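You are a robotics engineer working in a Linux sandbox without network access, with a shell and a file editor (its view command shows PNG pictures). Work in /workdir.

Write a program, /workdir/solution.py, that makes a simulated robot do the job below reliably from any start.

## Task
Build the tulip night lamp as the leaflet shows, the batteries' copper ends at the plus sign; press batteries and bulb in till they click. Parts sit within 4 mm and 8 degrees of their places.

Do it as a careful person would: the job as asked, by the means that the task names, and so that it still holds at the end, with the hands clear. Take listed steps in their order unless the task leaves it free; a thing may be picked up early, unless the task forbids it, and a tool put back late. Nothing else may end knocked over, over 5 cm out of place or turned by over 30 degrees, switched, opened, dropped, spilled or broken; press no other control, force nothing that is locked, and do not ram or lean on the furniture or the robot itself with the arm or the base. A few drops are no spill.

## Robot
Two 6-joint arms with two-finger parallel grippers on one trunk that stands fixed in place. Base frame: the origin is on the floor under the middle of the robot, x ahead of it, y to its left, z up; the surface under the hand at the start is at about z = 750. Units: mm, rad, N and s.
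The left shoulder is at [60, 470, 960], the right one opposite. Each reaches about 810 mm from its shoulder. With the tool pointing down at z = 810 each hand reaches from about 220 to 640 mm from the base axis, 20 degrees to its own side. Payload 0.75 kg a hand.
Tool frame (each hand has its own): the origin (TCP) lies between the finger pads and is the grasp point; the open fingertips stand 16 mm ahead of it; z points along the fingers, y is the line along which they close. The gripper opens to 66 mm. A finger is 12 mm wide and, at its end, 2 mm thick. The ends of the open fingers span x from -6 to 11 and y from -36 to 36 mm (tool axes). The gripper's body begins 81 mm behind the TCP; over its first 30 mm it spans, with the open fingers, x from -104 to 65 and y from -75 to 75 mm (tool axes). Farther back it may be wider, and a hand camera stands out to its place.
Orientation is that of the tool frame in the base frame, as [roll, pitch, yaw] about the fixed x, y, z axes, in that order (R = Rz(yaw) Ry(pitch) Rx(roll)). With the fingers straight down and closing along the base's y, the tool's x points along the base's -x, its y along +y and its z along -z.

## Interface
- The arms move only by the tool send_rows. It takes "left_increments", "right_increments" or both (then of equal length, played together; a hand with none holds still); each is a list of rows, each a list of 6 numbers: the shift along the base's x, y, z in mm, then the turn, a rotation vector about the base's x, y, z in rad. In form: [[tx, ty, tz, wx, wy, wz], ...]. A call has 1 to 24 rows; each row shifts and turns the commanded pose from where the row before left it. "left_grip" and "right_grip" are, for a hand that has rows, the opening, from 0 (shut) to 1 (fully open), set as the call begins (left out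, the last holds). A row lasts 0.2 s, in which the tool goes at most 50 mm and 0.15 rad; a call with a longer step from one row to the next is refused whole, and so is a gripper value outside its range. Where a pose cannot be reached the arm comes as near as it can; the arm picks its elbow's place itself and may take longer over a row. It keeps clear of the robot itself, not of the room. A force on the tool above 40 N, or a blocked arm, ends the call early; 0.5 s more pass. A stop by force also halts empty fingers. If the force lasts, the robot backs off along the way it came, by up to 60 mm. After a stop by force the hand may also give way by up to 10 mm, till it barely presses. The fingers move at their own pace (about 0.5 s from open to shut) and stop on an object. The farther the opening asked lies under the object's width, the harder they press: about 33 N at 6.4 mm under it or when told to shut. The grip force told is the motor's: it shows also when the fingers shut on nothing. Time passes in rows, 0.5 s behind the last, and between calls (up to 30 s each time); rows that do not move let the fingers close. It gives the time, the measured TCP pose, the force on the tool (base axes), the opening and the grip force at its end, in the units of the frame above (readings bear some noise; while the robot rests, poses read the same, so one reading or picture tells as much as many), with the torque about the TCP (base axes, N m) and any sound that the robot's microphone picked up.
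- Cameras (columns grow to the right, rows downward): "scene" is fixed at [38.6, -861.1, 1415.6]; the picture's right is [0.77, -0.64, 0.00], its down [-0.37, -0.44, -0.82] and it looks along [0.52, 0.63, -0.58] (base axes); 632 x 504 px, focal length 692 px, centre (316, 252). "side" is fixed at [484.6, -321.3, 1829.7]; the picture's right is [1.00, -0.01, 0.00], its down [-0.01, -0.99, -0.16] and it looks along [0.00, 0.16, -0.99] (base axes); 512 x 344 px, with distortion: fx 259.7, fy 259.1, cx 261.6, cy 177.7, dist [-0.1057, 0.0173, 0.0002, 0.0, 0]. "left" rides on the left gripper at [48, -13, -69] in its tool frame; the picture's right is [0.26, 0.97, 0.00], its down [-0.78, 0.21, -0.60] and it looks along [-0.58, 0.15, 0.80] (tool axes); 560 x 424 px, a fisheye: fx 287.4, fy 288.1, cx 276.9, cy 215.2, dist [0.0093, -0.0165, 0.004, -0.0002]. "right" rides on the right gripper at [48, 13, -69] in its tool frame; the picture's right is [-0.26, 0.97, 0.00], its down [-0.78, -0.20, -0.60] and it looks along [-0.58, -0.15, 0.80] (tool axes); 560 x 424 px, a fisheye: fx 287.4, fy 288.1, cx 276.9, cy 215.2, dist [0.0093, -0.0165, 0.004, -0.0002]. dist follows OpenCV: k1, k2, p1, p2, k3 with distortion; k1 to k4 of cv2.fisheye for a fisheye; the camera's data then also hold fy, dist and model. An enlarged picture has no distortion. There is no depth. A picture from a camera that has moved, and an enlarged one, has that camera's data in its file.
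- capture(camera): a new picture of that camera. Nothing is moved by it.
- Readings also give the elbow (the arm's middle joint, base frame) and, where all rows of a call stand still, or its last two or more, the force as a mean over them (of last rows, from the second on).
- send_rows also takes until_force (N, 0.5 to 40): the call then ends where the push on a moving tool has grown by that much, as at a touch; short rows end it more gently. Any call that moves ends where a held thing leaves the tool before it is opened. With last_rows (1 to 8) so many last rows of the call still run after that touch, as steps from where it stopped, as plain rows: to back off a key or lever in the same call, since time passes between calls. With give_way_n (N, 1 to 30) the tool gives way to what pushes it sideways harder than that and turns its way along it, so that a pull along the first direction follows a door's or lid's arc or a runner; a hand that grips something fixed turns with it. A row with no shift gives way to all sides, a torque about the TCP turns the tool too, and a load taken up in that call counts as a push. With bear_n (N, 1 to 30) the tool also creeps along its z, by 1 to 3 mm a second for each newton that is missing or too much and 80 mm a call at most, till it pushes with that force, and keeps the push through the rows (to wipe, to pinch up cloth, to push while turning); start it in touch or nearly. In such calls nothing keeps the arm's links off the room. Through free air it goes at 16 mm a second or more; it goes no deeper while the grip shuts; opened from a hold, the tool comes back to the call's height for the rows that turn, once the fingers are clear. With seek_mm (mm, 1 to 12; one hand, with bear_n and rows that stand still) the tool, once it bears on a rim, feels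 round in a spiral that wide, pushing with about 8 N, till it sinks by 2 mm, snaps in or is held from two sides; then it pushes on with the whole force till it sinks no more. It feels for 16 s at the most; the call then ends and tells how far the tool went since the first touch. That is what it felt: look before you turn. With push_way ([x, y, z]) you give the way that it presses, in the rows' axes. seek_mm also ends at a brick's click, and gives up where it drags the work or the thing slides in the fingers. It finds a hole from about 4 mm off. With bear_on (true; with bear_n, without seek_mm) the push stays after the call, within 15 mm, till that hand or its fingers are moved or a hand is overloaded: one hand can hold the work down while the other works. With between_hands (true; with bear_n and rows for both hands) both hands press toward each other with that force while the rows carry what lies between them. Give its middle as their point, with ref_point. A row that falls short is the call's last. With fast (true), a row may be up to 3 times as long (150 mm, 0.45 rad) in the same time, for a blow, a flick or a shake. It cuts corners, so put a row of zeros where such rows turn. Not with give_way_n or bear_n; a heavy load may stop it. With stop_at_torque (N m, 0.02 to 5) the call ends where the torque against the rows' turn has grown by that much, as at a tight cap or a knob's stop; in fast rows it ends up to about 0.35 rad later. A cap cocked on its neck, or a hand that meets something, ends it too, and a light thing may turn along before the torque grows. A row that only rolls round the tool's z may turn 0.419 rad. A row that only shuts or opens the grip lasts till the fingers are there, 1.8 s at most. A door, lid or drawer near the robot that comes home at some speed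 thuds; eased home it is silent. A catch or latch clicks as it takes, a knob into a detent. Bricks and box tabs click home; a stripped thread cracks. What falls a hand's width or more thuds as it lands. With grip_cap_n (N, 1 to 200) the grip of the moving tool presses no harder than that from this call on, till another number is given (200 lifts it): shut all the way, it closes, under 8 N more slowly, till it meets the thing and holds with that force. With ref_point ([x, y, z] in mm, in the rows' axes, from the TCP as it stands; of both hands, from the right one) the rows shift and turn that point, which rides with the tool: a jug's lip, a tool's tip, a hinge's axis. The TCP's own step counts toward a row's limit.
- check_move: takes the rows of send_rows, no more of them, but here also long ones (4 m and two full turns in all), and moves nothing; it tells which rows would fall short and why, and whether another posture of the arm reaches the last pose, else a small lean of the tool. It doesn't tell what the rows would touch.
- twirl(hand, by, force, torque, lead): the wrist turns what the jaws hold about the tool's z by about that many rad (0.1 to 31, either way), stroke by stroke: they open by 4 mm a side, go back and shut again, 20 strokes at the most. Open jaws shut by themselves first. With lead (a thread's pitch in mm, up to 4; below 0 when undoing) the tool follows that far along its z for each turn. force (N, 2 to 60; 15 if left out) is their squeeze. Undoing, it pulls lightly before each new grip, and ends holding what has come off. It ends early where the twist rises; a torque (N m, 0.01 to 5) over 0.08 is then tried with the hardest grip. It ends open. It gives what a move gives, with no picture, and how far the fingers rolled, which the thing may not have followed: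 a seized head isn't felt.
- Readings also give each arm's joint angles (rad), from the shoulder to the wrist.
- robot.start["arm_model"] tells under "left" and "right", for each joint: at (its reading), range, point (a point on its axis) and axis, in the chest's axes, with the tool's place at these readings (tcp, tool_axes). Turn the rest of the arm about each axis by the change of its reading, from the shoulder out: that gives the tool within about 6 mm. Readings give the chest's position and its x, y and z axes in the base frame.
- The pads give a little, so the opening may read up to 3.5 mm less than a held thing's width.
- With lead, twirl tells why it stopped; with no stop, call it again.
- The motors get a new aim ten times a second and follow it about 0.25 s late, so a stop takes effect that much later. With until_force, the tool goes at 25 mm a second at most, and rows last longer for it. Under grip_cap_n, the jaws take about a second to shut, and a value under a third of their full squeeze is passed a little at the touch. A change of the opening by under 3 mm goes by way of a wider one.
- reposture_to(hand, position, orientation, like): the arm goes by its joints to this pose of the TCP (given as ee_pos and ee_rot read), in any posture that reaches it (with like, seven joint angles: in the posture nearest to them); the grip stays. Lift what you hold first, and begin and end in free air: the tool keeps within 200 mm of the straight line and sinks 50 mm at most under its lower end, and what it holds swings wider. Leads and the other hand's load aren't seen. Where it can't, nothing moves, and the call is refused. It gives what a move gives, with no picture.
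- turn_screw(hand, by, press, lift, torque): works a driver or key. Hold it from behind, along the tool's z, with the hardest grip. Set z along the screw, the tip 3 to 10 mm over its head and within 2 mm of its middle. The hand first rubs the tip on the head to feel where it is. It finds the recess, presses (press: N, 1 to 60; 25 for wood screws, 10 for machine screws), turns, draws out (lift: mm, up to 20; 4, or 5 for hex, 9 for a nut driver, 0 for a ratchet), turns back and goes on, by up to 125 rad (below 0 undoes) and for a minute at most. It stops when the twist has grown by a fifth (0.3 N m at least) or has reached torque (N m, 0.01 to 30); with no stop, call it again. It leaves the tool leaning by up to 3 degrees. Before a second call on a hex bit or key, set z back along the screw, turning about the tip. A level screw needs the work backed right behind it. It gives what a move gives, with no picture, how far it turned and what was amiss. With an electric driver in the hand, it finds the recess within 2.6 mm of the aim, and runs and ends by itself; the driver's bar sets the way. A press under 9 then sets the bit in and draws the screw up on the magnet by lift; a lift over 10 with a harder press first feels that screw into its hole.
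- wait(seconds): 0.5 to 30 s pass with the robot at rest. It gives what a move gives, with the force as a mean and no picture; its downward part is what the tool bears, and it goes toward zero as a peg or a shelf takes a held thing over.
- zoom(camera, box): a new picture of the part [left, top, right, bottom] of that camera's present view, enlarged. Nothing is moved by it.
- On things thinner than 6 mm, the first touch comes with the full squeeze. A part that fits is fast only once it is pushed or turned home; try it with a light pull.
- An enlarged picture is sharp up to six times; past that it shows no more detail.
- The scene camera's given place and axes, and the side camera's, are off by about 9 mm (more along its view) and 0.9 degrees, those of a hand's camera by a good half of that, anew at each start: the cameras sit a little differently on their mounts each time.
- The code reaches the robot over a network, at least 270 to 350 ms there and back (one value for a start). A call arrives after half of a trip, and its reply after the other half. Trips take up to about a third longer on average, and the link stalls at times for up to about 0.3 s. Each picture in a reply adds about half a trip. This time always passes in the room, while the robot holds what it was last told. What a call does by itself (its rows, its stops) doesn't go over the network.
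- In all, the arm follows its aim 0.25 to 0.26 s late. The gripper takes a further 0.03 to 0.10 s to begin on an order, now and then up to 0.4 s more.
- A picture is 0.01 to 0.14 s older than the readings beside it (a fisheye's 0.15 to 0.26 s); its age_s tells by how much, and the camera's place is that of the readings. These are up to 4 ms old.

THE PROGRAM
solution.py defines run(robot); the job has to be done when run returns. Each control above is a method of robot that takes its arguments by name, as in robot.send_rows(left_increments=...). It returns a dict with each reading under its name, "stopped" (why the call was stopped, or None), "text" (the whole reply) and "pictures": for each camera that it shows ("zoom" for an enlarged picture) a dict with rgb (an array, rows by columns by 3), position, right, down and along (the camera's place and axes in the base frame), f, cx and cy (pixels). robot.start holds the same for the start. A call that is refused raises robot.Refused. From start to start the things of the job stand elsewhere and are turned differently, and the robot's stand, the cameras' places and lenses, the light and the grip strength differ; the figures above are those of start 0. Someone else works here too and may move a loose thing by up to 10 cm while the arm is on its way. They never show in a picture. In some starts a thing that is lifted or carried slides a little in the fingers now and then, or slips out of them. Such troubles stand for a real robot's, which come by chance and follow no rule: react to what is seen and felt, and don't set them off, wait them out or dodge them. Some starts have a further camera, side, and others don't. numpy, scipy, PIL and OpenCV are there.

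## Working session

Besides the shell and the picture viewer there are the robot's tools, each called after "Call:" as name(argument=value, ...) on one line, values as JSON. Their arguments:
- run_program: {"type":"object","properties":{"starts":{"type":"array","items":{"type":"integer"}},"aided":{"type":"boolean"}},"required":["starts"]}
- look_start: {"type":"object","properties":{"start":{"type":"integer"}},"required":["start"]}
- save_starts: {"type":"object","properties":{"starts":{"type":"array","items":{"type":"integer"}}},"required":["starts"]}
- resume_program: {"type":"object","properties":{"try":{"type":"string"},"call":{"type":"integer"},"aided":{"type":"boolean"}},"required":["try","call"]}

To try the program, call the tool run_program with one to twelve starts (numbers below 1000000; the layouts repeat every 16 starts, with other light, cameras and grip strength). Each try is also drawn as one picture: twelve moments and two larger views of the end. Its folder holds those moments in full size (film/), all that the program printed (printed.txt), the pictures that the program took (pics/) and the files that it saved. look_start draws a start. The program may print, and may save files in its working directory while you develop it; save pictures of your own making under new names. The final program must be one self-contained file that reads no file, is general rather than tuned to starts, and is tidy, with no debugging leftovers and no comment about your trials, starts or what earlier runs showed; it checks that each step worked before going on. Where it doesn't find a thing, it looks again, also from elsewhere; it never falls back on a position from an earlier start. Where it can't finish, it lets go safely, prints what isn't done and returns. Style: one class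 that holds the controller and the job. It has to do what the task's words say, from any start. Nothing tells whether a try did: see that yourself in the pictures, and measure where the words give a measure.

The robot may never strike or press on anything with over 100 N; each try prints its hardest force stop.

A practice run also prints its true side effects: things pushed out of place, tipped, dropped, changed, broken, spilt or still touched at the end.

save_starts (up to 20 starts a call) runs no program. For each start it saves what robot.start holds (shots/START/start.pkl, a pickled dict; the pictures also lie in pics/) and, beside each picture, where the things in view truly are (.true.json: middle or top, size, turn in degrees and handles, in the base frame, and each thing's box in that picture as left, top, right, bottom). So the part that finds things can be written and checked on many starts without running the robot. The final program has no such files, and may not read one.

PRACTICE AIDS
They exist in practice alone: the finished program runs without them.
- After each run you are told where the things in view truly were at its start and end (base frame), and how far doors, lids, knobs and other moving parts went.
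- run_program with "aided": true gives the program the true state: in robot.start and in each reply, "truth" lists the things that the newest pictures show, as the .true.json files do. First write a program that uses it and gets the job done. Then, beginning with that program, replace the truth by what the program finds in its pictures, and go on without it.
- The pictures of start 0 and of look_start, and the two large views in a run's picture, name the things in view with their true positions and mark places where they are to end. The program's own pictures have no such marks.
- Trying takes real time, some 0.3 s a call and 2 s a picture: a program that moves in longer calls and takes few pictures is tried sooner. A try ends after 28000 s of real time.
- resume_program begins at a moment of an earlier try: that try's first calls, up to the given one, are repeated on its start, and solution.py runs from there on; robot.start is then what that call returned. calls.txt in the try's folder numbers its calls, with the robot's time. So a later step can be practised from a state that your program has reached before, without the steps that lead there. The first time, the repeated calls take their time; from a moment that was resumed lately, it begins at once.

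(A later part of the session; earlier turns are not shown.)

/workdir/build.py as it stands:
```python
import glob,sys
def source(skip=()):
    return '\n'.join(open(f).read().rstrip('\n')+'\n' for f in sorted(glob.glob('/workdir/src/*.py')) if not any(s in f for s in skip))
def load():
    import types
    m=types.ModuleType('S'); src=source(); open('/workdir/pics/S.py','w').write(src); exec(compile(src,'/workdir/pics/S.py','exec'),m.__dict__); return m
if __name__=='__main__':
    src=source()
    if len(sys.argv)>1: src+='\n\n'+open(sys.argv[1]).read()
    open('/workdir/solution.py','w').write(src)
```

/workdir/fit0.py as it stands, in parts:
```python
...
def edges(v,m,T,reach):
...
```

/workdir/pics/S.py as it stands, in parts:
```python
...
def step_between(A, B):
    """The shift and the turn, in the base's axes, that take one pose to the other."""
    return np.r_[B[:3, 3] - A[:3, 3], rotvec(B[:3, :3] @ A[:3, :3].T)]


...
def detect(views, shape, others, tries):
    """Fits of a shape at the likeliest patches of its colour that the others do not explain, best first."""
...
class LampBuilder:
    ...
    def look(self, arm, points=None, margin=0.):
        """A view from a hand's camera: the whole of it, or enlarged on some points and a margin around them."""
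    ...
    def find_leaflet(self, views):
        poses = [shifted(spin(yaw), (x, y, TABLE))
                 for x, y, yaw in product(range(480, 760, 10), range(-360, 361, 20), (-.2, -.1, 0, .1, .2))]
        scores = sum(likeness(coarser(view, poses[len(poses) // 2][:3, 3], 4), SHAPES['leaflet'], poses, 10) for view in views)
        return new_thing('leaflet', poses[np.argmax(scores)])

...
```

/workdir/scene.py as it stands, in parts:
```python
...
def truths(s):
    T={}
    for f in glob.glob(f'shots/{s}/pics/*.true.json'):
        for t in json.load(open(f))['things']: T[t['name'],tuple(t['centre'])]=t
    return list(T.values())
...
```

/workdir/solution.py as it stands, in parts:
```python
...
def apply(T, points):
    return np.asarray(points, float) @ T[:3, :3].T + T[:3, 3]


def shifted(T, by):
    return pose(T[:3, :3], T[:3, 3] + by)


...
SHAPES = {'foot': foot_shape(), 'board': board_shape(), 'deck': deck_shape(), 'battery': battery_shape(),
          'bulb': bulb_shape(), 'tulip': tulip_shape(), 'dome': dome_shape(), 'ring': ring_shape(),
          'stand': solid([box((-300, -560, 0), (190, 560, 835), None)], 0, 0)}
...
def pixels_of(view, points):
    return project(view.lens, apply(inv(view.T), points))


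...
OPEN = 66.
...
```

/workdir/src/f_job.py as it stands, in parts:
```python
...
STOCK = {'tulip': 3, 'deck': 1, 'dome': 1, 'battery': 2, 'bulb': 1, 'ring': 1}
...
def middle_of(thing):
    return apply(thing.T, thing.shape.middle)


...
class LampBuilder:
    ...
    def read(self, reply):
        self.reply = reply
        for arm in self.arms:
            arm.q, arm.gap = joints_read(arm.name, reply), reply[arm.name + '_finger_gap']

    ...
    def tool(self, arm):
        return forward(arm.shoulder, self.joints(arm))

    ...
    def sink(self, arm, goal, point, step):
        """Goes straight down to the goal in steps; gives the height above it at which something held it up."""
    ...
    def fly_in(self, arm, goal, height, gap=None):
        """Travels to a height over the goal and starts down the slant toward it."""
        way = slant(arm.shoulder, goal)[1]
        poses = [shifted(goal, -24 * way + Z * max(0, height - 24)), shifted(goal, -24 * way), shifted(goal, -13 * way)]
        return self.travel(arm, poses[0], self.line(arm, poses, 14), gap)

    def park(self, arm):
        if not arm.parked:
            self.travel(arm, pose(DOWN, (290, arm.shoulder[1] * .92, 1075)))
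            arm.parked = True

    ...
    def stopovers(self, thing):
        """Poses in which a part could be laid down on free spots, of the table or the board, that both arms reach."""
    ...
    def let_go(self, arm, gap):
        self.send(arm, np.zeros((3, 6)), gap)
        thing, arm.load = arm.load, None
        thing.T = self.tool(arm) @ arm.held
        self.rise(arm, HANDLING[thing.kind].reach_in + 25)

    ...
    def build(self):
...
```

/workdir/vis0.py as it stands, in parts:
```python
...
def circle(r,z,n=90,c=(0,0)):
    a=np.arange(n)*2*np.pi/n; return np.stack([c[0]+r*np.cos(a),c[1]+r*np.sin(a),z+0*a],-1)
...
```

```bash
cd /workdir && sed -n '331,$p' src/f_job.py
```

```text
            best = max(options, key=lambda v: v.worth)
            fresh = not any(s.arm is arm and s.mark is thing.mark for s in self.sightings)
            error = np.clip(np.sqrt(np.trace(best.spread[:3, :3])), 25 if fresh else 8, 45)
            self.travel(arm, best.T)
            view, spreads = self.look_at(arm, [thing], error), [error] * 3 + [error / 200] * 3
            result = fit([view], thing.shape, search(view, thing.shape, [thing.T], error)[0], 6, spreads)
            self.trace('fit', 'cal', thing, result)
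            if result.share < .7:
                view = self.look(arm)
                result = next(iter(detect([view], thing.shape, [], 2)), result)
                self.trace('fit', 'recal', thing, result)
            if result.share >= .7:
                result.T = result.T @ min(spins(2), key=lambda turn: abs(yaw_of(inv(thing.T) @ result.T @ turn)))
                self.note_sighting(view, thing, result)
                count -= 1
            if not count:
                return

    # ------------------------------------------------------------ finding things

    def take_stock(self):
        """Calibrates both arms and finds everything on the table."""
        right, left = self.arms
        views = self.survey(right)
        self.foot = self.landmark(right, 'foot', views)
        self.calibrate(right, self.foot, 5)
        views += self.survey(left)
        self.board = self.landmark(left, 'board', views[-len(LOOKOUTS['left']):])
        self.calibrate(left, self.board, 4)
        self.calibrate(left, self.foot, 2)
        self.board.T = self.board.mark.T
        for view in views:
            view.T = self.camera(view.arm, view.q, view.arm.error)
        self.lamp = [self.foot]
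        self.things += [self.foot, self.board, self.find_leaflet(views)]
        for attempt in range(1, 5):
            for kind in self.missing():
                self.collect(views, kind)
            if not self.missing():
                break
            views = self.survey(left, attempt / 4) + self.survey(right, attempt / 4)
        else:
            raise RuntimeError('not found: ' + ', '.join(self.missing()))
        self.things = [thing for thing in self.things if thing.kind != 'unseen']
        self.floor = TABLE + 12

    def find_leaflet(self, views):
        poses = [shifted(spin(yaw), (x, y, TABLE))
                 for x, y, yaw in product(range(480, 760, 10), range(-360, 361, 20), (-.2, -.1, 0, .1, .2))]
        scores = sum(likeness(coarser(view, poses[len(poses) // 2][:3, 3], 4), SHAPES['leaflet'], poses, 10) for view in views)
        return new_thing('leaflet', poses[np.argmax(scores)])

    def of_kind(self, kind):
        return [thing for thing in self.things if thing.kind == kind]

    def missing(self):
        return [kind for kind, count in STOCK.items() if len(self.of_kind(kind)) < count]

    def candidates(self, views, kind, thing=None, tries=3):
        """Fits of a kind of part that are neither another known part nor found to be false."""
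        taken = [middle_of(other) for other in self.of_kind(kind) if other is not thing] + getattr(thing, 'false', [])
        found = detect(views, SHAPES[kind], self.hiding(thing), tries)
        self.trace('candidates', kind, found)
        return [result for result in found if result.share > .5
                and all(np.linalg.norm(apply(result.T, SHAPES[kind].middle) - place) > 12 for place in taken)]

    def collect(self, views, kind):
        for result in self.candidates(views, kind, tries=STOCK[kind] + 2):
            thing = new_thing(kind, result.T)
            apart = all(np.linalg.norm(middle_of(thing) - middle_of(other)) > 12 for other in self.of_kind(kind))
            if apart and kind in self.missing():
                self.things.append(thing)

    def put(self, thing, T):
        """Notes a thing's pose; the parts of the lamp keep together."""
        change = T @ inv(thing.T)
        for part in self.lamp if any(thing is part for part in self.lamp) else [thing]:
            part.T = change @ part.T

    def track(self, view, thing, error):
        """Refines the pose of a thing that is about where it was; tells whether it is."""
        firm = any(thing is part for part in self.lamp)
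        result = fit([view], thing.shape, thing.T, error, ON_TABLE if firm else LOOSE, others=self.hiding(thing))
        self.trace('fit', 'track', thing, result)
        if result.share > .6:
            self.put(thing, result.T)
        return result.share > .6

    def face(self, thing):
        """Brings the handier free camera close over a thing, with a clear line of sight."""
        point, options = middle_of(thing), []
        near = 110 + thing.shape.radius
        for arm in self.arms:
            for v in self.vantages(arm, point, near, near + 90) if arm.load is None else []:
                line = point - v.ray * np.linspace(thing.shape.radius, v.reach, 16)[:, None]
                hidden = room(np.c_[line, np.linspace(.6 * thing.shape.radius, 5, 16)], self.besides(thing), 0).min() < 0
                turn = abs(v.q - self.joints(arm)).max()
                options.append((.3 * v.cost + 6 * abs(v.ray[2] + .92) + 3 * hidden + .4 * turn + v.reach / 100, arm, v))
        if not options:
            raise RuntimeError(f'the {thing.kind} is out of sight')
        _, arm, best = min(options, key=lambda option: option[0])
        self.park(arm.other)
        self.travel(arm, best.T, gap=OPEN)
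        return arm

    def find(self, thing):
        """Makes sure where a thing is by a close look, and searches the table if it is not there."""
        thing.false = []
        for attempt in range(7):
            arm = self.face(thing)
            view = self.look_at(arm, [thing], 18)
            firm = thing is self.foot
            result = recognise([view], thing.shape, [thing.T], 9, self.hiding(thing), ON_TABLE if firm else LOOSE)
            if result.share < .75:
                result = max([result] + self.candidates([view], thing.kind, thing, 1), key=lambda r: r.share)
            self.trace('fit', 'find', thing, result)
            if result.share > .62:
                return self.put(thing, result.T)
            thing.false += [middle_of(thing)] * (attempt % 3 == 2)
            found = self.candidates([self.look(arm)], thing.kind, thing)
            if not found and attempt:
                free = [arm for arm in self.arms if arm.load is None]
                found = self.candidates([v for arm in free for v in self.survey(arm, attempt / 6)], thing.kind, thing)
            if found:
                self.put(thing, found[0].T)
        raise RuntimeError(f'the {thing.kind} was lost')

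    # ------------------------------------------------------------ planning a move

    def ease(self, thing, T, height, skew=0.):
        """For each arm and hold: its cost with the part at T and height mm above, the tool's pose and the opening.

        With a skew, the fingers come down askew around a lying part and turn it as they close.
        """
        ways, things = HANDLING[thing.kind].holds, self.besides(thing)
        if thing.shape.turns == ROUND:
            T = pose(frame(T[:3, 2], Z + .01 * X), T[:3, 3])
        poses = T @ pose(rot(X * skew), ways[0].point) @ pose(p=-ways[0].point) @ np.array(spins(thing.shape.turns))
        tools = (poses @ np.array([hold.T for hold in ways])[:, None]).reshape(-1, 4, 4)
        gaps = [min(OPEN, hold.gap + 32 * abs(np.tan(skew))) for hold in ways]
        found = []
        for arm in self.arms:
            costs = strain(arm.shoulder, tools) + strain(arm.shoulder, shifted(tools, Z * height)) + 8 * abs(skew)
            costs[(tools[:, 2, 2] > .05) | (abs(tools[:, 2, 1]) > .45)] = np.inf
            usable = np.flatnonzero(costs < np.inf)
            if len(usable):
                own = np.array([gripper(arm.name, round(gap)) for gap in gaps])[usable // len(poses)]
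                balls = arm_balls(arm.shoulder, tools[usable], own)
                sizes = balls[..., 3]
                costs[usable] += 3 * np.maximum(0, .2 * sizes - room(balls, things, enough=10)).max(1)
                costs[usable] += 4 * np.max([np.maximum(0, 1 - room(balls + (0, 0, lift, 0), things) / (3 + .6 * sizes))
                                             for lift in (4, 35)], (0, 2)) ** 2
            for hold, gap, row, options in zip(ways, gaps, costs.reshape(len(ways), -1), tools.reshape(len(ways), -1, 4, 4)):
                found.append(Record(arm=arm, hold=hold, gap=gap, cost=row.min(), tool=options[row.argmin()]))
        return found

    def stopovers(self, thing):
        """Poses in which a part could be laid down on free spots, of the table or the board, that both arms reach."""
        rest = thing.shape.rests[-1][0]
        rest = shifted(rest, -apply(rest, thing.shape.middle) * (1, 1, 0) - Z * apply(rest, thing.shape.hull)[:, 2].min())
        spots = np.array([(x, y, TABLE) for x, y in product(range(240, 560, 15), range(-300, 301, 15))], float)
        spots[:, 2] += 8 * (abs(apply(inv(self.board.T), spots)[:, :2]) < np.array([110, 75]) - thing.shape.radius).all(1)
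        around = spots[:, None] + np.array([turn[:3, 0] * r for turn in spins(12) for r in (10, 22, 34)]) + 3 * Z
        free = room(np.dstack([around, np.zeros(around.shape[:2])]), self.besides(thing), 0, 3).min(1) > 2
        tall = room(np.c_[spots + 95 * Z, np.zeros(len(spots))], self.besides(thing), 0, 110)
        far = np.max([np.linalg.norm(spots[:, :2] - shoulder[:2], axis=1) for shoulder in SHOULDERS.values()], 0)
        merit = np.where(free, .7 * tall - np.maximum(far, 560), -np.inf)
        for _ in range(4):
            spot = spots[merit.argmax()]
            merit[np.linalg.norm(spots - spot, axis=1) < 60] = -np.inf
            yield from (shifted(turn @ rest, spot) for turn in spins(6))

    def choose(self, thing, goal):
        """How to move a part next: straight to its goal, or first to a stopover if that is much easier."""
        style = HANDLING[thing.kind]

        def plan(taking, placing, final, extra=0.):
            a, b = min(zip(taking, placing), key=lambda pair: pair[0].cost + pair[1].cost + pair[0].hold.cost)
            return Record(arm=a.arm, hold=a.hold, gap=a.gap, cost=a.cost + b.cost + a.hold.cost + extra, final=final,
                          grasp=inv(thing.T) @ a.tool, goal=b.tool @ inv(a.hold.T))

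        taking, placing = self.ease(thing, thing.T, style.reach_in + 25), self.ease(thing, goal, style.hover)
        best = plan(taking, placing, True)
        if best.cost < 6:
            return best
        if min(way.cost for way in taking) > 5 and thing.shape.turns == ROUND and abs(thing.T[2, 2]) < .5:
            askew = [self.ease(thing, thing.T, style.reach_in + 25, skew) for skew in (-1, -.7, -.35, .35, .7, 1)]
            taking = [min(ways, key=lambda way: way.cost) for ways in zip(taking, *askew)]
        least = min(way.cost for way in taking) + min(way.cost + way.hold.cost for way in placing) + 3
        for via in self.stopovers(thing):
            if best.cost < least + 2:
                break
            there = self.ease(thing, via, style.hover)
            best = min(best, plan(taking, there, False, plan(there, placing, True).cost + 3), key=lambda p: p.cost)
        return best

    # ------------------------------------------------------------ handling a part

    def pick(self, thing, plan):
        """Takes hold of a part and lifts it; tells whether it is in the hand."""
        arm, hold, style = plan.arm, plan.hold, HANDLING[thing.kind]
        before, pads = thing.T, apply(inv(hold.T), hold.point)
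        self.park(arm.other)
        self.fly_in(arm, shifted(thing.T @ plan.grasp, Z * style.reach_in), 30, plan.gap)
        if not self.track(self.look_at(arm, [thing], 10), thing, 5):
            return False
        shift, turn = misplacement(thing.shape, thing.T, before)
        goal = thing.T @ plan.grasp
        arrived = shift < 10 and turn < 10 and self.glide(arm, shifted(goal, Z * style.reach_in), pads, 1.)
        if arrived and self.sink(arm, goal, pads, 10) < 3:
            held = inv(self.tool(arm)) @ goal @ inv(hold.T)
            self.send(arm, np.zeros((4, 6)), 0)
            if abs(arm.gap - hold.width + 1.5) < 4.5:
                arm.load, arm.held = thing, shifted(held, -Y * apply(held, hold.point)[1])
                self.rise(arm, 45)
                return self.holding(arm, hold)
            self.send(arm, np.zeros((3, 6)), plan.gap)
        self.rise(arm, 40)
        return False

    def holding(self, arm, hold):
        """Whether the part is still in the hand; if not, it is taken to be on the table below."""
        if arm.gap > hold.width - 8:
            return True
        thing, arm.load = arm.load, None
        thing.T = self.tool(arm) @ arm.held
        thing.T = shifted(thing.T, Z * (TABLE - apply(thing.T, thing.shape.hull)[:, 2].min()))
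        return False

    def aim(self, arm, hold, anchor, error):
        """Measures the part in the hand, and the anchor below it, in one view; tells whether both were seen."""
        thing = arm.load
        others = self.hiding(thing)
        view = self.look_at(arm, [thing] + [anchor] * bool(anchor), 8)
        found = anchor is None or self.track(view, anchor, error)
        result = fit([view], thing.shape, thing.T, error, IN_HAND, others=others)
        if result.share < .7:
            pinch = apply(thing.T, hold.point)
            starts = [pose(p=pinch) @ pose(rot(self.tool(arm)[:3, 1] * a)) @ shifted(thing.T, -pinch)
                      for a in np.arange(-8, 9) * .08]
            starts = search(view, thing.shape, starts, 9, 3)
            result = max([result] + [fit([view], thing.shape, T, 4, IN_HAND, others=others) for T in starts],
                         key=lambda r: r.share)
        self.trace('fit', 'held', thing, result)
        if result.share > .5:
            arm.held, thing.T = inv(self.tool(arm)) @ result.T, result.T
        return found and result.share > .5

    def press(self, arm, point, most):
        """Presses down at a point that rides with the tool, harder and harder; tells whether it clicked."""
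        J = jacobian(arm.shoulder, self.joints(arm), apply(self.tool(arm), point))
        start, force, clicked = self.joints(arm), 0, False
        aims = [self.tool(arm)]
        while force < most and not clicked:
            force += 6
            aims.append(forward(arm.shoulder, start + J.T @ np.r_[-Z * force, 0, 0, 0] / STIFFNESS))
            stopped = self.send(arm, [step_between(*aims[-2:]) / 2] * 2 + [np.zeros(6)])
            clicked = 'click' in self.reply['text']
            if stopped:
                return clicked
        self.send(arm, [step_between(aims[-1], self.tool(arm)) / 3] * 3)
        return clicked

    def place(self, thing, plan, anchor):
        """Carries the part in the hand to its goal and lets go; tells whether it went all the way in."""
        arm, hold, style = plan.arm, plan.hold, HANDLING[thing.kind]
        seat = inv(anchor.T) @ plan.goal if anchor else plan.goal
        lead = min(thing.shape.hull[:, 2]) * Z * (thing.kind != 'battery' and bool(anchor))

        def goal(height):
            return shifted((anchor.T @ seat if anchor else seat) @ inv(arm.held), Z * height)

        for attempt in range(4):
            self.fly_in(arm, goal(style.entry), style.hover - style.entry)
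            if not self.holding(arm, hold):
                return False
            if not self.aim(arm, hold, anchor, 5):
                if anchor and attempt:
                    self.rise(arm, style.hover - style.entry)
                    self.find(self.foot)
                    self.park(arm.other)
                continue
            if not self.glide(arm, goal(style.entry + 5), apply(arm.held, lead), 2.):
                continue
            if not (self.aim(arm, hold, anchor, 2.5) and self.glide(arm, goal(style.entry), apply(arm.held, lead), .6)):
                continue
            left = self.sink(arm, goal(-2), apply(arm.held, lead), 6) - 2
            self.trace('sunk', left)
            clicked = style.push and anchor and left < style.entry - 4 and self.press(arm, apply(arm.held, lead), style.push)
            self.aim(arm, hold, anchor, 2.5)
            shift, turn = misplacement(thing.shape, self.tool(arm) @ arm.held, anchor.T @ seat if anchor else seat)
            self.trace('seated', shift, turn, clicked)
            if clicked or shift < 5 and turn < 10:
                break
            self.rise(arm, style.hover - left)
            if not self.holding(arm, hold):
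                return False
        else:
            raise RuntimeError(f'the {thing.kind} would not go into its place')
        self.let_go(arm, hold.gap)
        return bool(clicked) or not (style.push and anchor)

    def let_go(self, arm, gap):
        self.send(arm, np.zeros((3, 6)), gap)
        thing, arm.load = arm.load, None
        thing.T = self.tool(arm) @ arm.held
        self.rise(arm, HANDLING[thing.kind].reach_in + 25)

    def install(self, thing, anchor, seat):
        """Brings a part to its seat, given in the anchor's frame, and checks that it sits there."""
        for _ in range(7):
            self.find(thing)
            plan = self.choose(thing, anchor.T @ seat)
            self.trace('plan', thing, plan)
            if plan.cost == np.inf:
                raise RuntimeError(f'the {thing.kind} is out of reach')
            if self.pick(thing, plan) and self.place(thing, plan, anchor if plan.final else None) and plan.final:
                view = self.look_at(plan.arm, [thing, anchor], 8)
                seen = self.track(view, anchor, 3) and self.track(view, thing, 4)
                shift, turn = misplacement(thing.shape, thing.T, anchor.T @ seat)
                self.trace('checked', seen, shift, turn)
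                if seen and shift < 4 and turn < 8:
                    return self.lamp.append(thing)
        raise RuntimeError(f'the {thing.kind} is not in its place')

    # ------------------------------------------------------------ the leaflet's steps

    def loose(self, kind):
        """The part of a kind that is farthest from the foot and not yet in the lamp."""
        parts = [thing for thing in self.of_kind(kind) if all(thing is not part for part in self.lamp)]
        return max(parts, key=lambda thing: np.linalg.norm(middle_of(thing) - middle_of(self.foot)))

    def build(self):
        self.take_stock()
        self.find(self.foot)
        for y in (-21, 21):
            self.install(self.loose('battery'), self.foot, pose(frame(X, Z), (0, y, 19.2)))
        deck, dome = self.loose('deck'), self.loose('dome')
        self.install(deck, self.foot, pose(p=Z * 30))
        self.install(self.loose('bulb'), deck, pose(p=Z * 10))
        for hole in sorted(DECK_HOLES, key=lambda hole: -np.linalg.norm(apply(deck.T, hole) - SHOULDERS['right'])):
            self.install(self.loose('tulip'), deck, pose(p=hole + Z * 4))
        self.install(dome, self.foot, pose(p=Z * 34))
        dome.T = pose(frame(dome.T[:3, 2], self.foot.T[:3, 0]), dome.T[:3, 3])
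        self.install(self.loose('ring'), dome, pose(p=Z * 143))
        for arm in self.arms:
            self.park(arm)

    def trace(self, *what):
        pass
```

```bash
cd /workdir; cat dev.py scene.py; cat x1.py | head -80; ls runs shots/0 shots/0/pics
```

```text
import build, pickle, numpy as np, cv2, time, sys
from PIL import Image
S=build.load(); globals().update({k:v for k,v in S.__dict__.items() if not k.startswith('__')})
np.set_printoptions(precision=2,suppress=True,linewidth=200,legacy='1.25')
def mkview(p,mask=None,T=None):
    m=np.zeros(p['rgb'].shape[:2],np.float32) if mask is None else mask.astype(np.float32)
    return Record(lens=lens_of(p),T=camera_of(p) if T is None else T,tone=cv2.GaussianBlur(p['rgb'].astype(np.float32),(0,0),.6),mask=m,rgb=p['rgb'])
def draw(v,edges,T=None,k=1,crop=None):
    im=cv2.resize((255*(np.clip(v.tone,0,255)/255)**.8).astype(np.uint8),None,fx=k,fy=k,interpolation=cv2.INTER_CUBIC)
    if edges is None: return im
    uv=pixels_of(v,apply(T,edges.points))
    for p,g in zip(uv,edges.good): cv2.circle(im,tuple(int(round(x)) for x in (p+.5)*k-.5),1,(0,255,255) if g else (255,0,0),-1)
    if crop:
        c=((uv.min(0)+uv.max(0))/2*k); r=max(np.ptp(uv,axis=0).max()*k*.6,30)
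        im=cv2.warpAffine(im,np.array([[crop/2/r,0,crop/2-c[0]*crop/2/r],[0,crop/2/r,crop/2-c[1]*crop/2/r]]),(crop,crop),flags=cv2.INTER_AREA)
    return im
def sheet(ims,cols,name='pics/m.png'):
    h=max(i.shape[0] for i in ims); w=max(i.shape[1] for i in ims); M=np.zeros(((len(ims)+cols-1)//cols*h,cols*w,3),np.uint8)
    for k,i in enumerate(ims): M[k//cols*h:k//cols*h+i.shape[0],k%cols*w:k%cols*w+i.shape[1]]=i
    Image.fromarray(M).save(name)
def tune(make,par,free,cases,spreads,rounds=3,reaches=(3,2,2),minshare=.6):
    """cases: list of [views,T]; refines parameters of make(**par)"""
    from scipy.spatial import cKDTree
    for it in range(rounds):
        shape=make(**par); alts=[make(**{**par,k:par[k]+.02}) for k in free]; H=np.eye(len(free))*.5; b=np.zeros(len(free)); sh=[]
        for c in cases:
            f=fit(c[0],shape,c[1],reaches,spreads); c[1]=f.T; sh.append(f.share)
            Hc=np.zeros((6+len(free),)*2); bc=np.zeros(6+len(free)); Hc[:6,:6]=np.diag(1/np.array(spreads,float)**2)
            for v,e,s in zip(c[0],f.edges,f.shares):
                if e is None or s<minshare: continue
                r,J=misfit(v,e,f.T); eye=apply(inv(f.T),v.T[:3,3]); cols=[]
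                for a in alts:
                    P=outline(a,eye)[0]; d,i=cKDTree(P).query(e.points); cols.append(((P[i]-e.points)*J[:,:3]).sum(1)/.02*(d<.1))
                J=np.c_[J,np.array(cols).T]; w=np.minimum(3*e.worth,1)/(1+r**2)**2; Hc+=J.T@(J*w[:,None]); bc+=J.T@(w*r)
            g=Hc[6:,:6]@np.linalg.inv(Hc[:6,:6]); H+=Hc[6:,6:]-g@Hc[:6,6:]; b+=bc[6:]-g@bc[:6]
        x=np.linalg.solve(H,b)
        for k,d in zip(free,x): par[k]=round(par[k]+float(np.clip(d,-1,1)),2)
        print('share %.2f'%np.mean(sh),{k:par[k] for k in free})
    return par

import json,glob
def loadpic(f):
    p=json.load(open(f[:-4]+'.json')); p['rgb']=np.array(Image.open(f).convert('RGB')); return p
class Fake:
    def __init__(s,start): s.start=start
def builder(start):
    return LampBuilder(Fake(pickle.load(open(f'shots/{start}/start.pkl','rb'))))
def review(b,hand,p):
    arm=b.arms[hand]; arm.q=inverse(hand,camera_of(p)@inv(arm.mount))
    class R:
        def zoom(s,**k): return dict(pictures=dict(zoom=p))
        def capture(s,**k): return dict(pictures={hand:p})
    b.robot=R(); return b.look(hand) if 'model' in p else b.look(hand,np.zeros(3),10)
def show(v,shape,T,k=1,crop=None,others=()):
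    f=fit([v],shape,T,FINEST,[1e-3]*3+[1e-5]*3,others=others); return draw(v,f.edges[0],T,k,crop)
def rect(v,T,xr,yr,k=10,grid=5):
    xs=np.arange(xr[0],xr[1],1/k); ys=np.arange(yr[1],yr[0],-1/k)
    uv=pixels_of(v,apply(T,np.stack(np.broadcast_arrays(xs[None],ys[:,None],0.),-1))).astype(np.float32)
    im=(255*(np.clip(cv2.remap(v.tone,uv[...,0],uv[...,1],cv2.INTER_CUBIC),0,255)/255.)**.8).astype(np.uint8)
    for x in range(int(np.ceil(xr[0]/grid))*grid,int(xr[1]),grid):
        for y in range(int(np.ceil(yr[0]/grid))*grid,int(yr[1]),grid):
            cv2.drawMarker(im,(int(round((x-xr[0])*k)),int(round((yr[1]-y)*k))),(0,255,255) if x%(2*grid)==0 and y%(2*grid)==0 else (0,100,255),cv2.MARKER_CROSS,5,1)
        if x%(2*grid)==0: cv2.putText(im,str(x),(int((x-xr[0])*k)-6,10),0,0.4,(255,255,0))
    for y in range(int(np.ceil(yr[0]/2/grid))*2*grid,int(yr[1]),2*grid): cv2.putText(im,str(y),(0,int((yr[1]-y)*k)+3),0,0.4,(255,255,0))
    return im
def side(v,T):
    a=T[:3,2]; n=v.T[:3,3]-T[:3,3]; n=unit(n-a*(n@a)); return pose(np.stack([np.cross(a,n),a,n],1),T[:3,3])
def drawfit(r,i,size=400):
    v,e=r.scaled[i],r.edges[i]
    return draw(v,e,shifted(r.T,r.slips[i]),max(1,int(900/v.tone.shape[0])),size) if e is not None else np.zeros((size,size,3),np.uint8)
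def tune(make,par,free,cases,spreads,rounds=3,error=1.5,play=.7):
    from scipy.spatial import cKDTree
    for it in range(rounds):
        shape=make(**par); alts=[make(**{**par,k:par[k]+.02}) for k in free]; n=len(free); H=np.eye(n)*2.; b=np.zeros(n); sh=[]
        for c in cases:
            f=fit(c[0],shape,c[1],error,spreads,play=play); c[1]=f.T; sh+=f.shares; m=len(c[0])
            Hc=np.zeros((n+6+3*m,)*2); bc=np.zeros(n+6+3*m); Hc[n:n+6,n:n+6]=np.diag(1/np.array(spreads,float)**2); Hc[n+6:,n+6:]=np.eye(3*m)/play**2*10
            for i,(v,e) in enumerate(zip(f.scaled,f.edges)):
                if e is None or f.shares[i]<.3: continue
                T=shifted(f.T,f.slips[i]); r,J=misfit(v,e,T); eye=apply(inv(T),v.T[:3,3]); A=np.zeros((len(r),n+6+3*m))
                for j,a in enumerate(alts):
                    P=outline(a,eye)[0]; d,k=cKDTree(P).query(e.points); A[:,j]=((P[k]-e.points)*J[:,:3]).sum(1)/.02*(d<.1)
                A[:,n:n+6]=J; A[:,n+6+3*i:n+9+3*i]=J[:,:3]; bc[n+6+3*i:n+9+3*i]-=f.T[:3,:3].T@f.slips[i]/play**2*10
                w=np.minimum(3*e.worth,1)/(1+(r/2.5)**2)**2; Hc+=A.T@(A*w[:,None]); bc+=A.T@(w*r)
            g=Hc[:n,n:]@np.linalg.inv(Hc[n:,n:]); H+=Hc[:n,:n]-g@Hc[n:,:n]; b+=bc[:n]-g@bc[n:]
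        for k,d in zip(free,np.linalg.solve(H,b)): par[k]=round(par[k]+float(np.clip(d,-1,1)),2)
    print(np.round(sh,2),{k:par[k] for k in free})
    return par
from dev import *
KIND={'wooden lamp foot':'foot','green moss deck':'deck','pink chenille tulip':'tulip','clear dome':'dome','pink bow ring':'ring','teal battery':'battery','plug-in bulb':'bulb','tulip board':'board'}
def truths(s):
    T={}
    for f in glob.glob(f'shots/{s}/pics/*.true.json'):
        for t in json.load(open(f))['things']: T[t['name'],tuple(t['centre'])]=t
    return list(T.values())
def scene(s):
    b=builder(s); b.things=b.things[:1]; b.floor=762
    for t in truths(s):
        k=KIND.get(t['name'],'leaflet' if 'leaflet' in t['name'] else None); c=np.array(t['centre']); R=rot(Z*np.radians(t['yaw']))
        if k is None: continue
        if k=='leaflet': T=pose(rot(Z*np.radians(t['yaw']+90)),(*c[:2],750))@pose(p=X*-121.5)
        elif k=='battery': T=pose(frame(R@X,Z),c)
        elif k=='bulb': R=frame(R@[0,-1,.09],Z); T=pose(R,c-R@Z*23)
        elif k=='ring': T=pose(R,np.r_[(c+R@Y*5)[:2],t['foot_top_z'][0]+1])
        else: T=pose(R,np.r_[c[:2],t['foot_top_z'][0]])
        b.things.append(new_thing(k,T))
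    b.foot=b.of_kind('foot')[0]; b.lamp=[b.foot]; b.board=b.of_kind('board')[0]
    if not b.of_kind('leaflet'): b.things.append(new_thing('leaflet',pose(p=(max(600,b.foot.T[0,3]+65),-80,750))))
    return b
def lean_of(h): return np.degrees(np.arctan2(-h.T[2,0],-h.T[2,2]))
if __name__=='__main__':
  for s in map(int,sys.argv[1:]):
    b=scene(s); o=f'{s}:'; t0=time.time()
    def go(k,anchor,seat):
        global o
        if not [t for t in b.of_kind(k) if all(t is not p for p in b.lamp)]: o+=' (no %s)'%k; return new_thing(k,anchor.T@seat)
        t=b.loose(k); g=anchor.T@seat; p=b.choose(t,g)
        o+=f' {k[:3]} '+('%s%.1f/%.0f'%(p.arm.name[0],p.cost,lean_of(p.hold)) if p.cost<np.inf else 'inf')+('' if p.final else '*')
        if p.cost>9 and p.cost<np.inf:
            tool=(t.T@p.grasp)[None]; bl=arm_balls(p.arm.shoulder,tool,gripper(p.arm.name,round(p.gap)))[0]
            o+='(g%.0f s%.1f'%(p.gap,strain(p.arm.shoulder,tool)[0])+''.join(' %s %.1f r%.0f'%(x.kind,(r:=room(bl,[x],0)-.2*bl[:,3]).min(),bl[r.argmin(),3]) for x in b.besides(t) if (room(bl,[x],0)-.2*bl[:,3]).min()<1)+')'
        t.T=g; b.lamp.append(t); return t
    for y in (-21,21): go('battery',b.foot,pose(frame(X,Z),(0,y,19.2)))
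    d=go('deck',b.foot,pose(p=Z*30)); go('bulb',d,pose(p=Z*10))
    for h in sorted(DECK_HOLES, key=lambda hole: -np.linalg.norm(apply(d.T, hole) - SHOULDERS['right'])): go('tulip',d,pose(p=h+Z*4))
    d=go('dome',b.foot,pose(p=Z*34)); go('ring',d,pose(p=Z*143)); print(o,'%.0fs'%(time.time()-t0),flush=True)
import pickle
np.set_printoptions(precision=2,suppress=True,linewidth=200,legacy='1.25')
KIND={'wooden lamp foot':'foot','green moss deck':'deck','pink chenille tulip':'tulip','clear dome':'dome','pink bow ring':'ring','teal battery':'battery','plug-in bulb':'bulb','tulip board':'board'}
def slim(v): return dict(hand=v.hand,q=v.q,lens=vars(v.lens),T=v.T,tone=np.round(v.tone).astype(np.uint8),mask=v.mask>.5)
class Dev(LampBuilder):
    log=[]
    def trace(self,tag,view,shape,result,*a):
        print(tag,view.hand,'share %.2f'%result.share,result.count,'moved',untwist(inv(self.cur.T)@result.T)*[1,1,1,57,57,57],*a)
def run(robot):
    b=Dev(robot); tr=[t for t in robot.start['truth'] if t['name'] in KIND]; print([t['name'] for t in tr])
    get=lambda k:[t for t in tr if KIND[t['name']]==k]
    def mk(k): t=get(k)[0]; return Record(kind=k,T=pose(rot(Z*np.radians(t['yaw'])),[*t['centre'][:2],750]))
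    foot,board=mk('foot'),mk('board'); F0=foot.T; B0=board.T
    SHAPES['leaf']=solid([box((540,-330,750),(800,230,1150),None)],0,0)
    b.things+=[foot,board,Record(kind='leaf',T=np.eye(4))]
    park={'left':pose(rot(Z*-.6)@DOWN,[280,380,1060]),'right':pose(rot(Z*.6)@DOWN,[280,-400,1060])}
    b.travel('left',inverse('left',park['left']))
    b.cur=foot; b.calibrate('right',foot,9); b.cur=board; b.calibrate('right',board,2)
    b.travel('right',inverse('right',park['right']))
    board=Record(kind='board',T=board.T); b.cur=board; b.calibrate('left',board,8)
    foot2=Record(kind='foot',T=foot.T); b.cur=foot2; b.calibrate('left',foot2,3); print('left sees foot',untwist(inv(foot.T)@foot2.T),'board',untwist(inv(b.things[2].T)@board.T))
    W={'right':foot.T@inv(F0),'left':board.T@inv(B0)}
    for h in SIDE: print(h,b.arms[h].error*([57.3]*6+[1]*3+[57.3]*3))
    for s in b.sightings: print(s.hand,s.mark.kind,b.mismatch(s,b.arms[s.hand].error,s.mark.T))
    print('foot',untwist(inv(F0)@foot.T),'board',untwist(inv(B0)@board.T))
    b.travel('left',inverse('left',park['left']))
    for t in tr:
        if KIND[t['name']] in('tulip','dome'): b.things.append(Record(kind=KIND[t['name']],T=pose(p=[*t['centre'][:2],t['foot_top_z'][0]])))
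    b.floor=800; out=[]; cur='right'
    for k,R,d in (('foot',75,170),('deck',65,160),('dome',100,260),('ring',30,130),('bulb',30,130),('battery',32,130),('tulip',60,170)):
        t=get(k)[0]; c=np.array(t['centre']); h='right' if c[1]<20 else 'left'; c=apply(W[h],c)
        if h!=cur: b.travel(cur,inverse(cur,park[cur])); cur=h
        V=[v for v in b.vantages(h,c,20,d,d*1.4)+b.vantages(h,c,20,d,d*1.4) if v.cost<3]; used=[]
        for n in range(5):
            v=max(V,key=lambda v:min([angle(v.ray,u) for u in used],default=v.ray[2])-.05*v.cost); used.append(v.ray)
            b.travel(h,v.q); e0=untwist(inv(b.tool(h))@forward(h,v.q))[:3]
            out.append(dict(kind=k,truth=t,W=W[h],view=slim(b.look(h,c,R)))); print(k,h,v.ray,'miss',e0)
    b.travel(cur,inverse(cur,park[cur]))
    G=pose(rot(Z*1.2)@DOWN,[300,-60,960]); b.travel('right',inverse('right',G))
    for gap in (66,20):
        b.grip('right',gap)
        for yaw in (0,1.57):
            P=pose(rot(Z*yaw)@DOWN,[300,-60,960]); b.travel('right',inverse('right',P)); c=apply(b.tool('right'),[0,0,-50])
            V=b.vantages('left',c,0,280,380)+b.vantages('left',c,0,280,380); v=min(V,key=lambda v:angle(v.ray,-Y)+.05*v.cost); b.travel('left',v.q)
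            out.append(dict(kind='gripper',gap=b.arms['right'].gap,tool=b.tool('right'),view=slim(b.look('left',c,120))))
    b.travel('left',inverse('left',park['left']))
    for h in SIDE:
        P=pose(rot(Z*SIDE[h]*1.2)@DOWN,apply(board.T,[0,-20,120])); P=pose(rot(Z*SIDE[h]*1.2)@DOWN,apply(board.T,[SIDE[h]*40,-20,150])); b.travel(h,inverse(h,P))
        for gap in (66,30,14):
            b.grip(h,gap); out.append(dict(kind='own',gap=b.arms[h].gap,mount=b.mount(h),view=slim(b.look(h))))
        b.grip(h,66)
        for d in ([0,0,-20],[2,0,0],[0,2,0],[-2,0,0],[0,-2,0],[0,0,3],[0,0,-3],[0,0,-10],[0,0,15]):
            goal=shifted(b.tool(h),d); s=''
            for i in range(3): b.slide(h,goal,3); s+=str(b.tool(h)[:3,3]-goal[:3,3])
            print(h,d,s)
        b.travel(h,inverse(h,park[h]))
    pickle.dump(dict(out=out,ss=[dict(hand=s.hand,q=s.q,seen=s.seen,weight=s.weight,kind=s.mark.kind) for s in b.sightings],foot=foot.T,board=board.T),open('log.pkl','wb'))
runs:
002_start0
003_start0
004_start1
004_start12
004_start7
005_start11
005_start4
006_start4
007_start4
008_start4
009_start4
010_start4
011_start4

shots/0:
pics
start.pkl

shots/0/pics:
000_left.json
000_left.png
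000_left.true.json
000_right.json
000_right.png
000_right.true.json
000_scene.json
000_scene.png
000_scene.true.json
000_side.json
000_side.png
000_side.true.json
```

View /workdir/start0/pics/000_scene.png

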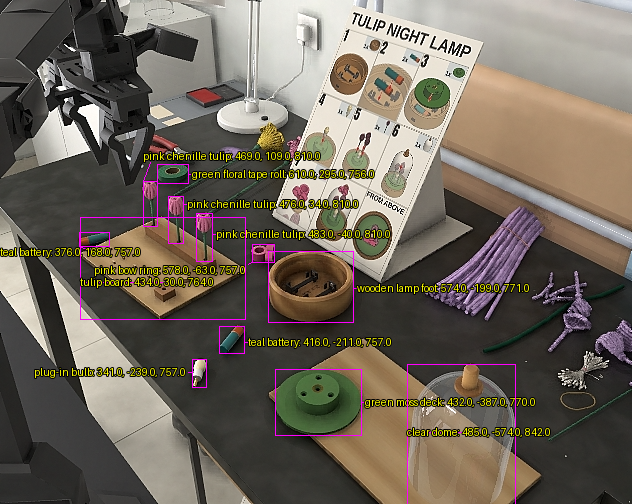

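```bash
cd /workdir && cat shots/11/pics/000_right.true.json | head -c 1500; echo; python3 - <<'E'
import re
s=open('src/f_job.py').read()
s=s.replace('''        for arm in self.arms:
            self.park(arm)

    def trace''','''
    def retire(self):
        """Sets down whatever is still held, and takes the hands away."""
        for arm in self.arms:
            if arm.load:
                self.set_down(arm)
            self.park(arm)

    def set_down(self, arm):
        thing = arm.load
        spot = next(self.stopovers(thing))[:3, 3]
        thing.T = self.tool(arm) @ arm.held
        lowest = apply(thing.T, thing.shape.hull)[:, 2].min()
        goal = shifted(self.tool(arm), np.r_[spot[:2] - middle_of(thing)[:2], spot[2] - lowest])
        self.fly_in(arm, shifted(goal, 15 * Z), 40)
        self.sink(arm, shifted(goal, -15 * Z), np.zeros(3), 5)
        self.let_go(arm, OPEN)

    def undone(self):
        return [kind for kind, count in STOCK.items() if sum(part.kind == kind for part in self.lamp) < count]

    def trace''')
open('src/f_job.py','w').write(s)
open('src/g_run.py','w').write('''
def run(robot):
    builder = LampBuilder(robot)
    try:
        builder.build()
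    except (RuntimeError, robot.Refused) as trouble:
        print(f'Stopped: {trouble}. Not in the lamp: {", ".join(builder.undone())}.')
    builder.retire()
''')
E
cat > trace.py <<'E'
import pickle, time, traceback
np.set_printoptions(precision=1,suppress=True,linewidth=200,legacy='1.25')
KIND={'wooden lamp foot':'foot','green moss deck':'deck','pink chenille tulip':'tulip','clear dome':'dome','pink bow ring':'ring','teal battery':'battery','plug-in bulb':'bulb','tulip board':'board'}
DEG=np.array([1,1,1,57.3,57.3,57.3])
class Spy:
    def __init__(s,robot): s.r=robot; s.start=robot.start; s.Refused=robot.Refused; s.n=0; s.truth=robot.start.get('truth',[]); s.clock=0
    def __getattr__(s,k):
        def call(**a):
            r=getattr(s.r,k)(**a); s.n+=1; s.clock=r.get('clock',s.clock)
            if r.get('pictures') and 'truth' in r: s.truth=r['truth']
            return r
        return call
def drawn(r,i=0,size=360):
    v,e=r.scaled[i],r.edges[i]; k=max(1,int(900/v.tone.shape[0]))
    im=cv2.resize((255*(np.clip(v.tone,0,255)/255)**.8).astype(np.uint8),None,fx=k,fy=k,interpolation=cv2.INTER_CUBIC)
    if e is None: return cv2.resize(im,(size,size))
    uv=pixels_of(v,apply(shifted(r.T,r.slips[i]),e.points))
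    c=((uv.min(0)+uv.max(0))/2*k); q=max(np.ptp(uv,axis=0).max()*k*.7,30); z=size/2/q
    im=cv2.warpAffine(im,np.array([[z,0,size/2-c[0]*z],[0,z,size/2-c[1]*z]]),(size,size),flags=cv2.INTER_LINEAR)
    for p,g in zip(uv,e.good): cv2.circle(im,tuple(int(round(x)) for x in (((p+.5)*k-.5)-c)*z+size/2),1,(0,255,255) if g else (255,0,0),-1)
    return im
Base=LampBuilder
class Dev(Base):
    def __init__(s,robot):
        s.spy=Spy(robot); s.views=[]; s.k=0; Base.__init__(s,s.spy); Dev.me=s
    def say(s,*a): print('[%d %.0fs]'%(s.spy.n,s.spy.clock),*a,flush=True)
    def versus(s,kind,T):
        c=apply(T,SHAPES[kind].middle); t=[t for t in s.spy.truth if KIND.get(t['name'])==kind]
        if not t: return ''
        t=min(t,key=lambda t:np.linalg.norm(t['centre']-c)); return 'vs %s'%(c-t['centre'])
    def save(s,tag,r):
        s.k+=1; im=drawn(r); cv2.putText(im,'%d %s %.2f'%(s.spy.n,tag,r.share),(4,14),0,.5,(255,255,0)); cv2.imwrite('f%03d_%03d_%s.jpg'%(s.spy.n,s.k,tag.replace(' ','_')),im[...,::-1])
    def trace(s,tag,*a):
        if tag=='send':
            arm,rows=a; r=s.reply; rest=r['text']
            snd=[l for l in rest.split('\n') if 'sound' in l.lower() or 'hear' in l.lower() or 'click' in l.lower() or 'thud' in l.lower()]
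            if r['stopped'] or snd: s.say('  !',arm.name,r['stopped'],snd,'F',np.array(r[arm.name+'_force']))
            if getattr(s,'loud',0): s.say('    mv',arm.name[0],np.sum(rows,0)*DEG,'->',s.tool(arm)[:3,3],'F',np.array(r[arm.name+'_force']),'gap %.1f'%arm.gap)
        elif tag=='look':
            v=a[0]; s.views.append(dict(n=s.spy.n,hand=v.arm.name,q=v.q,T=v.T,gap=v.arm.gap,error=v.arm.error,truth=s.spy.truth,things=[(t.kind,t.T) for t in s.things],held=[(a.name,a.held) for a in s.arms if a.load]))
        elif tag=='fit':
            why,t,r=a; s.say('fit',why,t.kind,'%.2f'%r.share,'moved',step_between(t.T,r.T)*DEG,s.versus(t.kind,r.T)); s.save(why+' '+t.kind,r)
        elif tag=='landmark': s.say(tag,a[0],[('%.2f'%r.share,r.T[:3,3]) for r,v in a[1]])
        elif tag=='candidates':
            s.say(tag,a[0],[('%.2f'%r.share,apply(r.T,SHAPES[a[0]].middle)) for r in a[1]])
            for r in a[1][:STOCK.get(a[0],1)+1]: s.save('cand '+a[0],r)
        elif tag=='plan':
            t,p=a; s.say('plan',t.kind,t.T[:3,3],p.arm.name,'cost %.1f'%p.cost,'final' if p.final else 'via %s'%p.goal[:3,3],'lean %.0f'%np.degrees(np.arctan2(-p.hold.T[2,0],-p.hold.T[2,2])),'gap %.0f'%p.gap)
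        else: s.say(tag,*[round(float(x),2) if isinstance(x,(float,np.floating)) else x for x in a])
    def take_stock(s):
        Base.take_stock(s)
        for a in s.arms: s.say(a.name,a.error*([57.3]*6+[1]*3+[57.3]*3+[1]*3))
        s.say('things',[(t.kind,t.T[:3,3]) for t in s.things]); s.say('cpu',time.process_time())
    def pick(s,*a):
        s.loud=1; r=Base.pick(s,*a); s.loud=0; s.say('picked',r); return r
    def place(s,*a):
        s.loud=1; r=Base.place(s,*a); s.loud=0; s.say('placed',r); return r
    def install(s,*a):
        try: pickle.dump(s.state(),open('state_%03d.pkl'%s.spy.n,'wb'))
        except Exception as e: print('no state',e)
        return Base.install(s,*a)
    def state(s):
        return dict(arms=[dict(error=a.error,slack=a.slack,mount=a.mount,gains=a.gains,shoulder=a.shoulder,parked=a.parked) for a in s.arms],things=[(t.kind,t.T,any(t is p for p in s.lamp)) for t in s.things])
LampBuilder=Dev
plain=run
def run(robot):
    try: plain(robot)
    except Exception: traceback.print_exc()
    Dev.me.say('end cpu',time.process_time()); pickle.dump(Dev.me.views,open('views.pkl','wb'))
E
python3 build.py trace.py && python3 -c "
import solution"; cat runs/011_start4/calls.txt | head -5; ls runs/011_start4 runs/011_start4/pics | head -20
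```

```text
{"time_s": 0.0, "things": [{"name": "wooden lamp foot", "centre": [332.0, -251.0, 771.0], "size": [132.0, 132.0, 43.0], "yaw": -3.0, "tilt": 0, "foot_top_z": [750.0, 793.0], "box": [301, 21, 409, 125]}, {"name": "green moss deck", "centre": [321.0, -408.0, 770.0], "size": [112.0, 112.0, 25.0], "yaw": 105.0, "tilt": 0, "foot_top_z": [758.0, 783.0], "box": [198, 46, 279, 125]}, {"name": "pink chenille tulip", "centre": [377.0, 48.0, 810.0], "size": [26.0, 26.0, 105.0], "yaw": -88.0, "tilt": 3, "foot_top_z": [757.0, 864.0], "box": [518, 84, 559, 116]}, {"name": "pink chenille tulip", "centre": [379.0, -27.0, 810.0], "size": [26.0, 26.0, 105.0], "yaw": -88.0, "tilt": 3, "foot_top_z": [757.0, 864.0], "box": [487, 89, 528, 119]}, {"name": "pink chenille tulip", "centre": [382.0, -102.0, 810.0], "size": [26.0, 26.0, 105.0], "yaw": -88.0, "tilt": 3, "foot_top_z": [757.0, 864.0], "box": [449, 94, 489, 123]}, {"name": "clear dome", "centre": [425.0, -650.0, 842.0], "size": [111.0, 111.0, 168.0], "yaw": -88.0, "tilt": 0, "foot_top_z": [758.0, 925.0], "box": [78, 152, 160, 248]}, {"name": "pink bow ring", "centre": [452.0, -308.0, 757.0], "size": [44.0, 35.0, 15.0], "yaw": -95.0, "tilt": 0, "foot_top_z": [750.0, 765.0], "box": [310, 140, 341, 165]}, {"name": "teal battery", "centre": [513.0, -89.0, 757.0], "size": [50.0, 14.0, 14.0], "yaw": 59.0, "tilt": 0, "foot_top_z": [750.0, 764.0]}, {"name": "teal battery", "centre": [464.0, -219.0, 757.0], "size": [50.0, 14.0, 14.0], "yaw": -159.0,
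1 3.0 s send_rows
2 4.9 s send_rows
3 6.0 s send_rows
4 7.0 s send_rows
5 8.1 s send_rows
runs/011_start4:
calls.txt
film
film.png
pics
printed.txt
solution.py

runs/011_start4/pics:
000_left.json
000_left.png
000_right.json
000_right.png
000_scene.json
000_scene.png
000_side.json
000_side.png
```

```bash
cd /workdir && cat > b1.py <<'E'
from scene import *
for s in map(int,sys.argv[1:]):
    b=builder(s); st=b.robot.start; views=[]
    class R:
        def capture(self,camera): return st
    b.robot=R(); views=[b.look(a) for a in b.arms]; t0=time.time()
    tr=truths(s)
    for k in ('foot','board','tulip','deck','dome','battery','bulb','ring'):
        o=''
        for v in views:
            for r in detect([v],SHAPES[k],[],3):
                c=apply(r.T,SHAPES[k].middle); d=min([np.linalg.norm(c-t['centre']) for t in tr if KIND.get(t['name'])==k],default=-1)
                o+=' %s%.2f/%.0f'%(v.arm.name[0],r.share,d)
        print(s,k,o,'%.1fs'%(time.time()-t0)); t0=time.time()
    print(b.find_leaflet(views).T[:3,3],[t['centre'] for t in tr if 'leaflet' in t['name']],time.time()-t0)
E
OMP_NUM_THREADS=1 timeout 500 python3 b1.py 11 0
```

```text
11 foot  r0.75/14 r0.22/262 r0.21/339 l0.74/34 l0.12/253 4.1s
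11 board  r0.75/20 r0.61/543 l0.48/16 l0.47/234 10.9s
11 tulip  r0.67/167 r0.45/82 r0.40/18 r0.39/21 r0.35/76 r0.32/210 l0.64/124 l0.63/13 l0.52/10 l0.48/61 l0.41/82 l0.19/138 14.0s
11 deck  r0.86/11 r0.42/440 1.0s
11 dome  r0.90/3 r0.67/139 r0.40/235 l0.56/501 l0.52/532 l0.34/680 1.5s
11 battery  r0.46/575 r0.43/565 l0.79/24 6.9s
11 bulb  r0.66/690 r0.64/689 r0.51/513 l0.58/667 l0.51/623 l0.18/79 11.8s
11 ring  r0.82/15 r0.62/384 r0.59/287 l0.88/37 l0.87/313 l0.63/258 16.9s
[ 590. -160.  750.] [[686.0, -160.0, 926.0]] 1.105060338973999
0 foot  r0.66/5 r0.20/327 r0.11/370 l0.22/307 l0.19/198 4.9s
0 board  r0.63/6 r0.42/556 r0.35/251 l0.75/17 12.5s
0 tulip  r0.30/663 r0.30/635 r0.26/538 r0.24/139 r0.15/688 r0.13/72 l0.49/119 l0.49/116 l0.42/14 l0.41/12 l0.36/185 11.1s
0 deck  r0.81/5 0.4s
0 dome  r0.52/279 r0.35/195 r0.23/257 l0.43/571 l0.42/390 l0.42/562 1.2s
0 battery  r0.89/18 r0.86/6 l0.87/19 l0.87/29 7.0s
0 bulb  r0.92/5 r0.73/498 r0.66/486 l0.89/31 l0.88/28 l0.38/231 9.3s
0 ring  r0.70/651 r0.34/706 r0.24/32 l0.65/174 l0.63/68 12.0s
[ 680. -100.  750.] [] 0.9967508316040039
```

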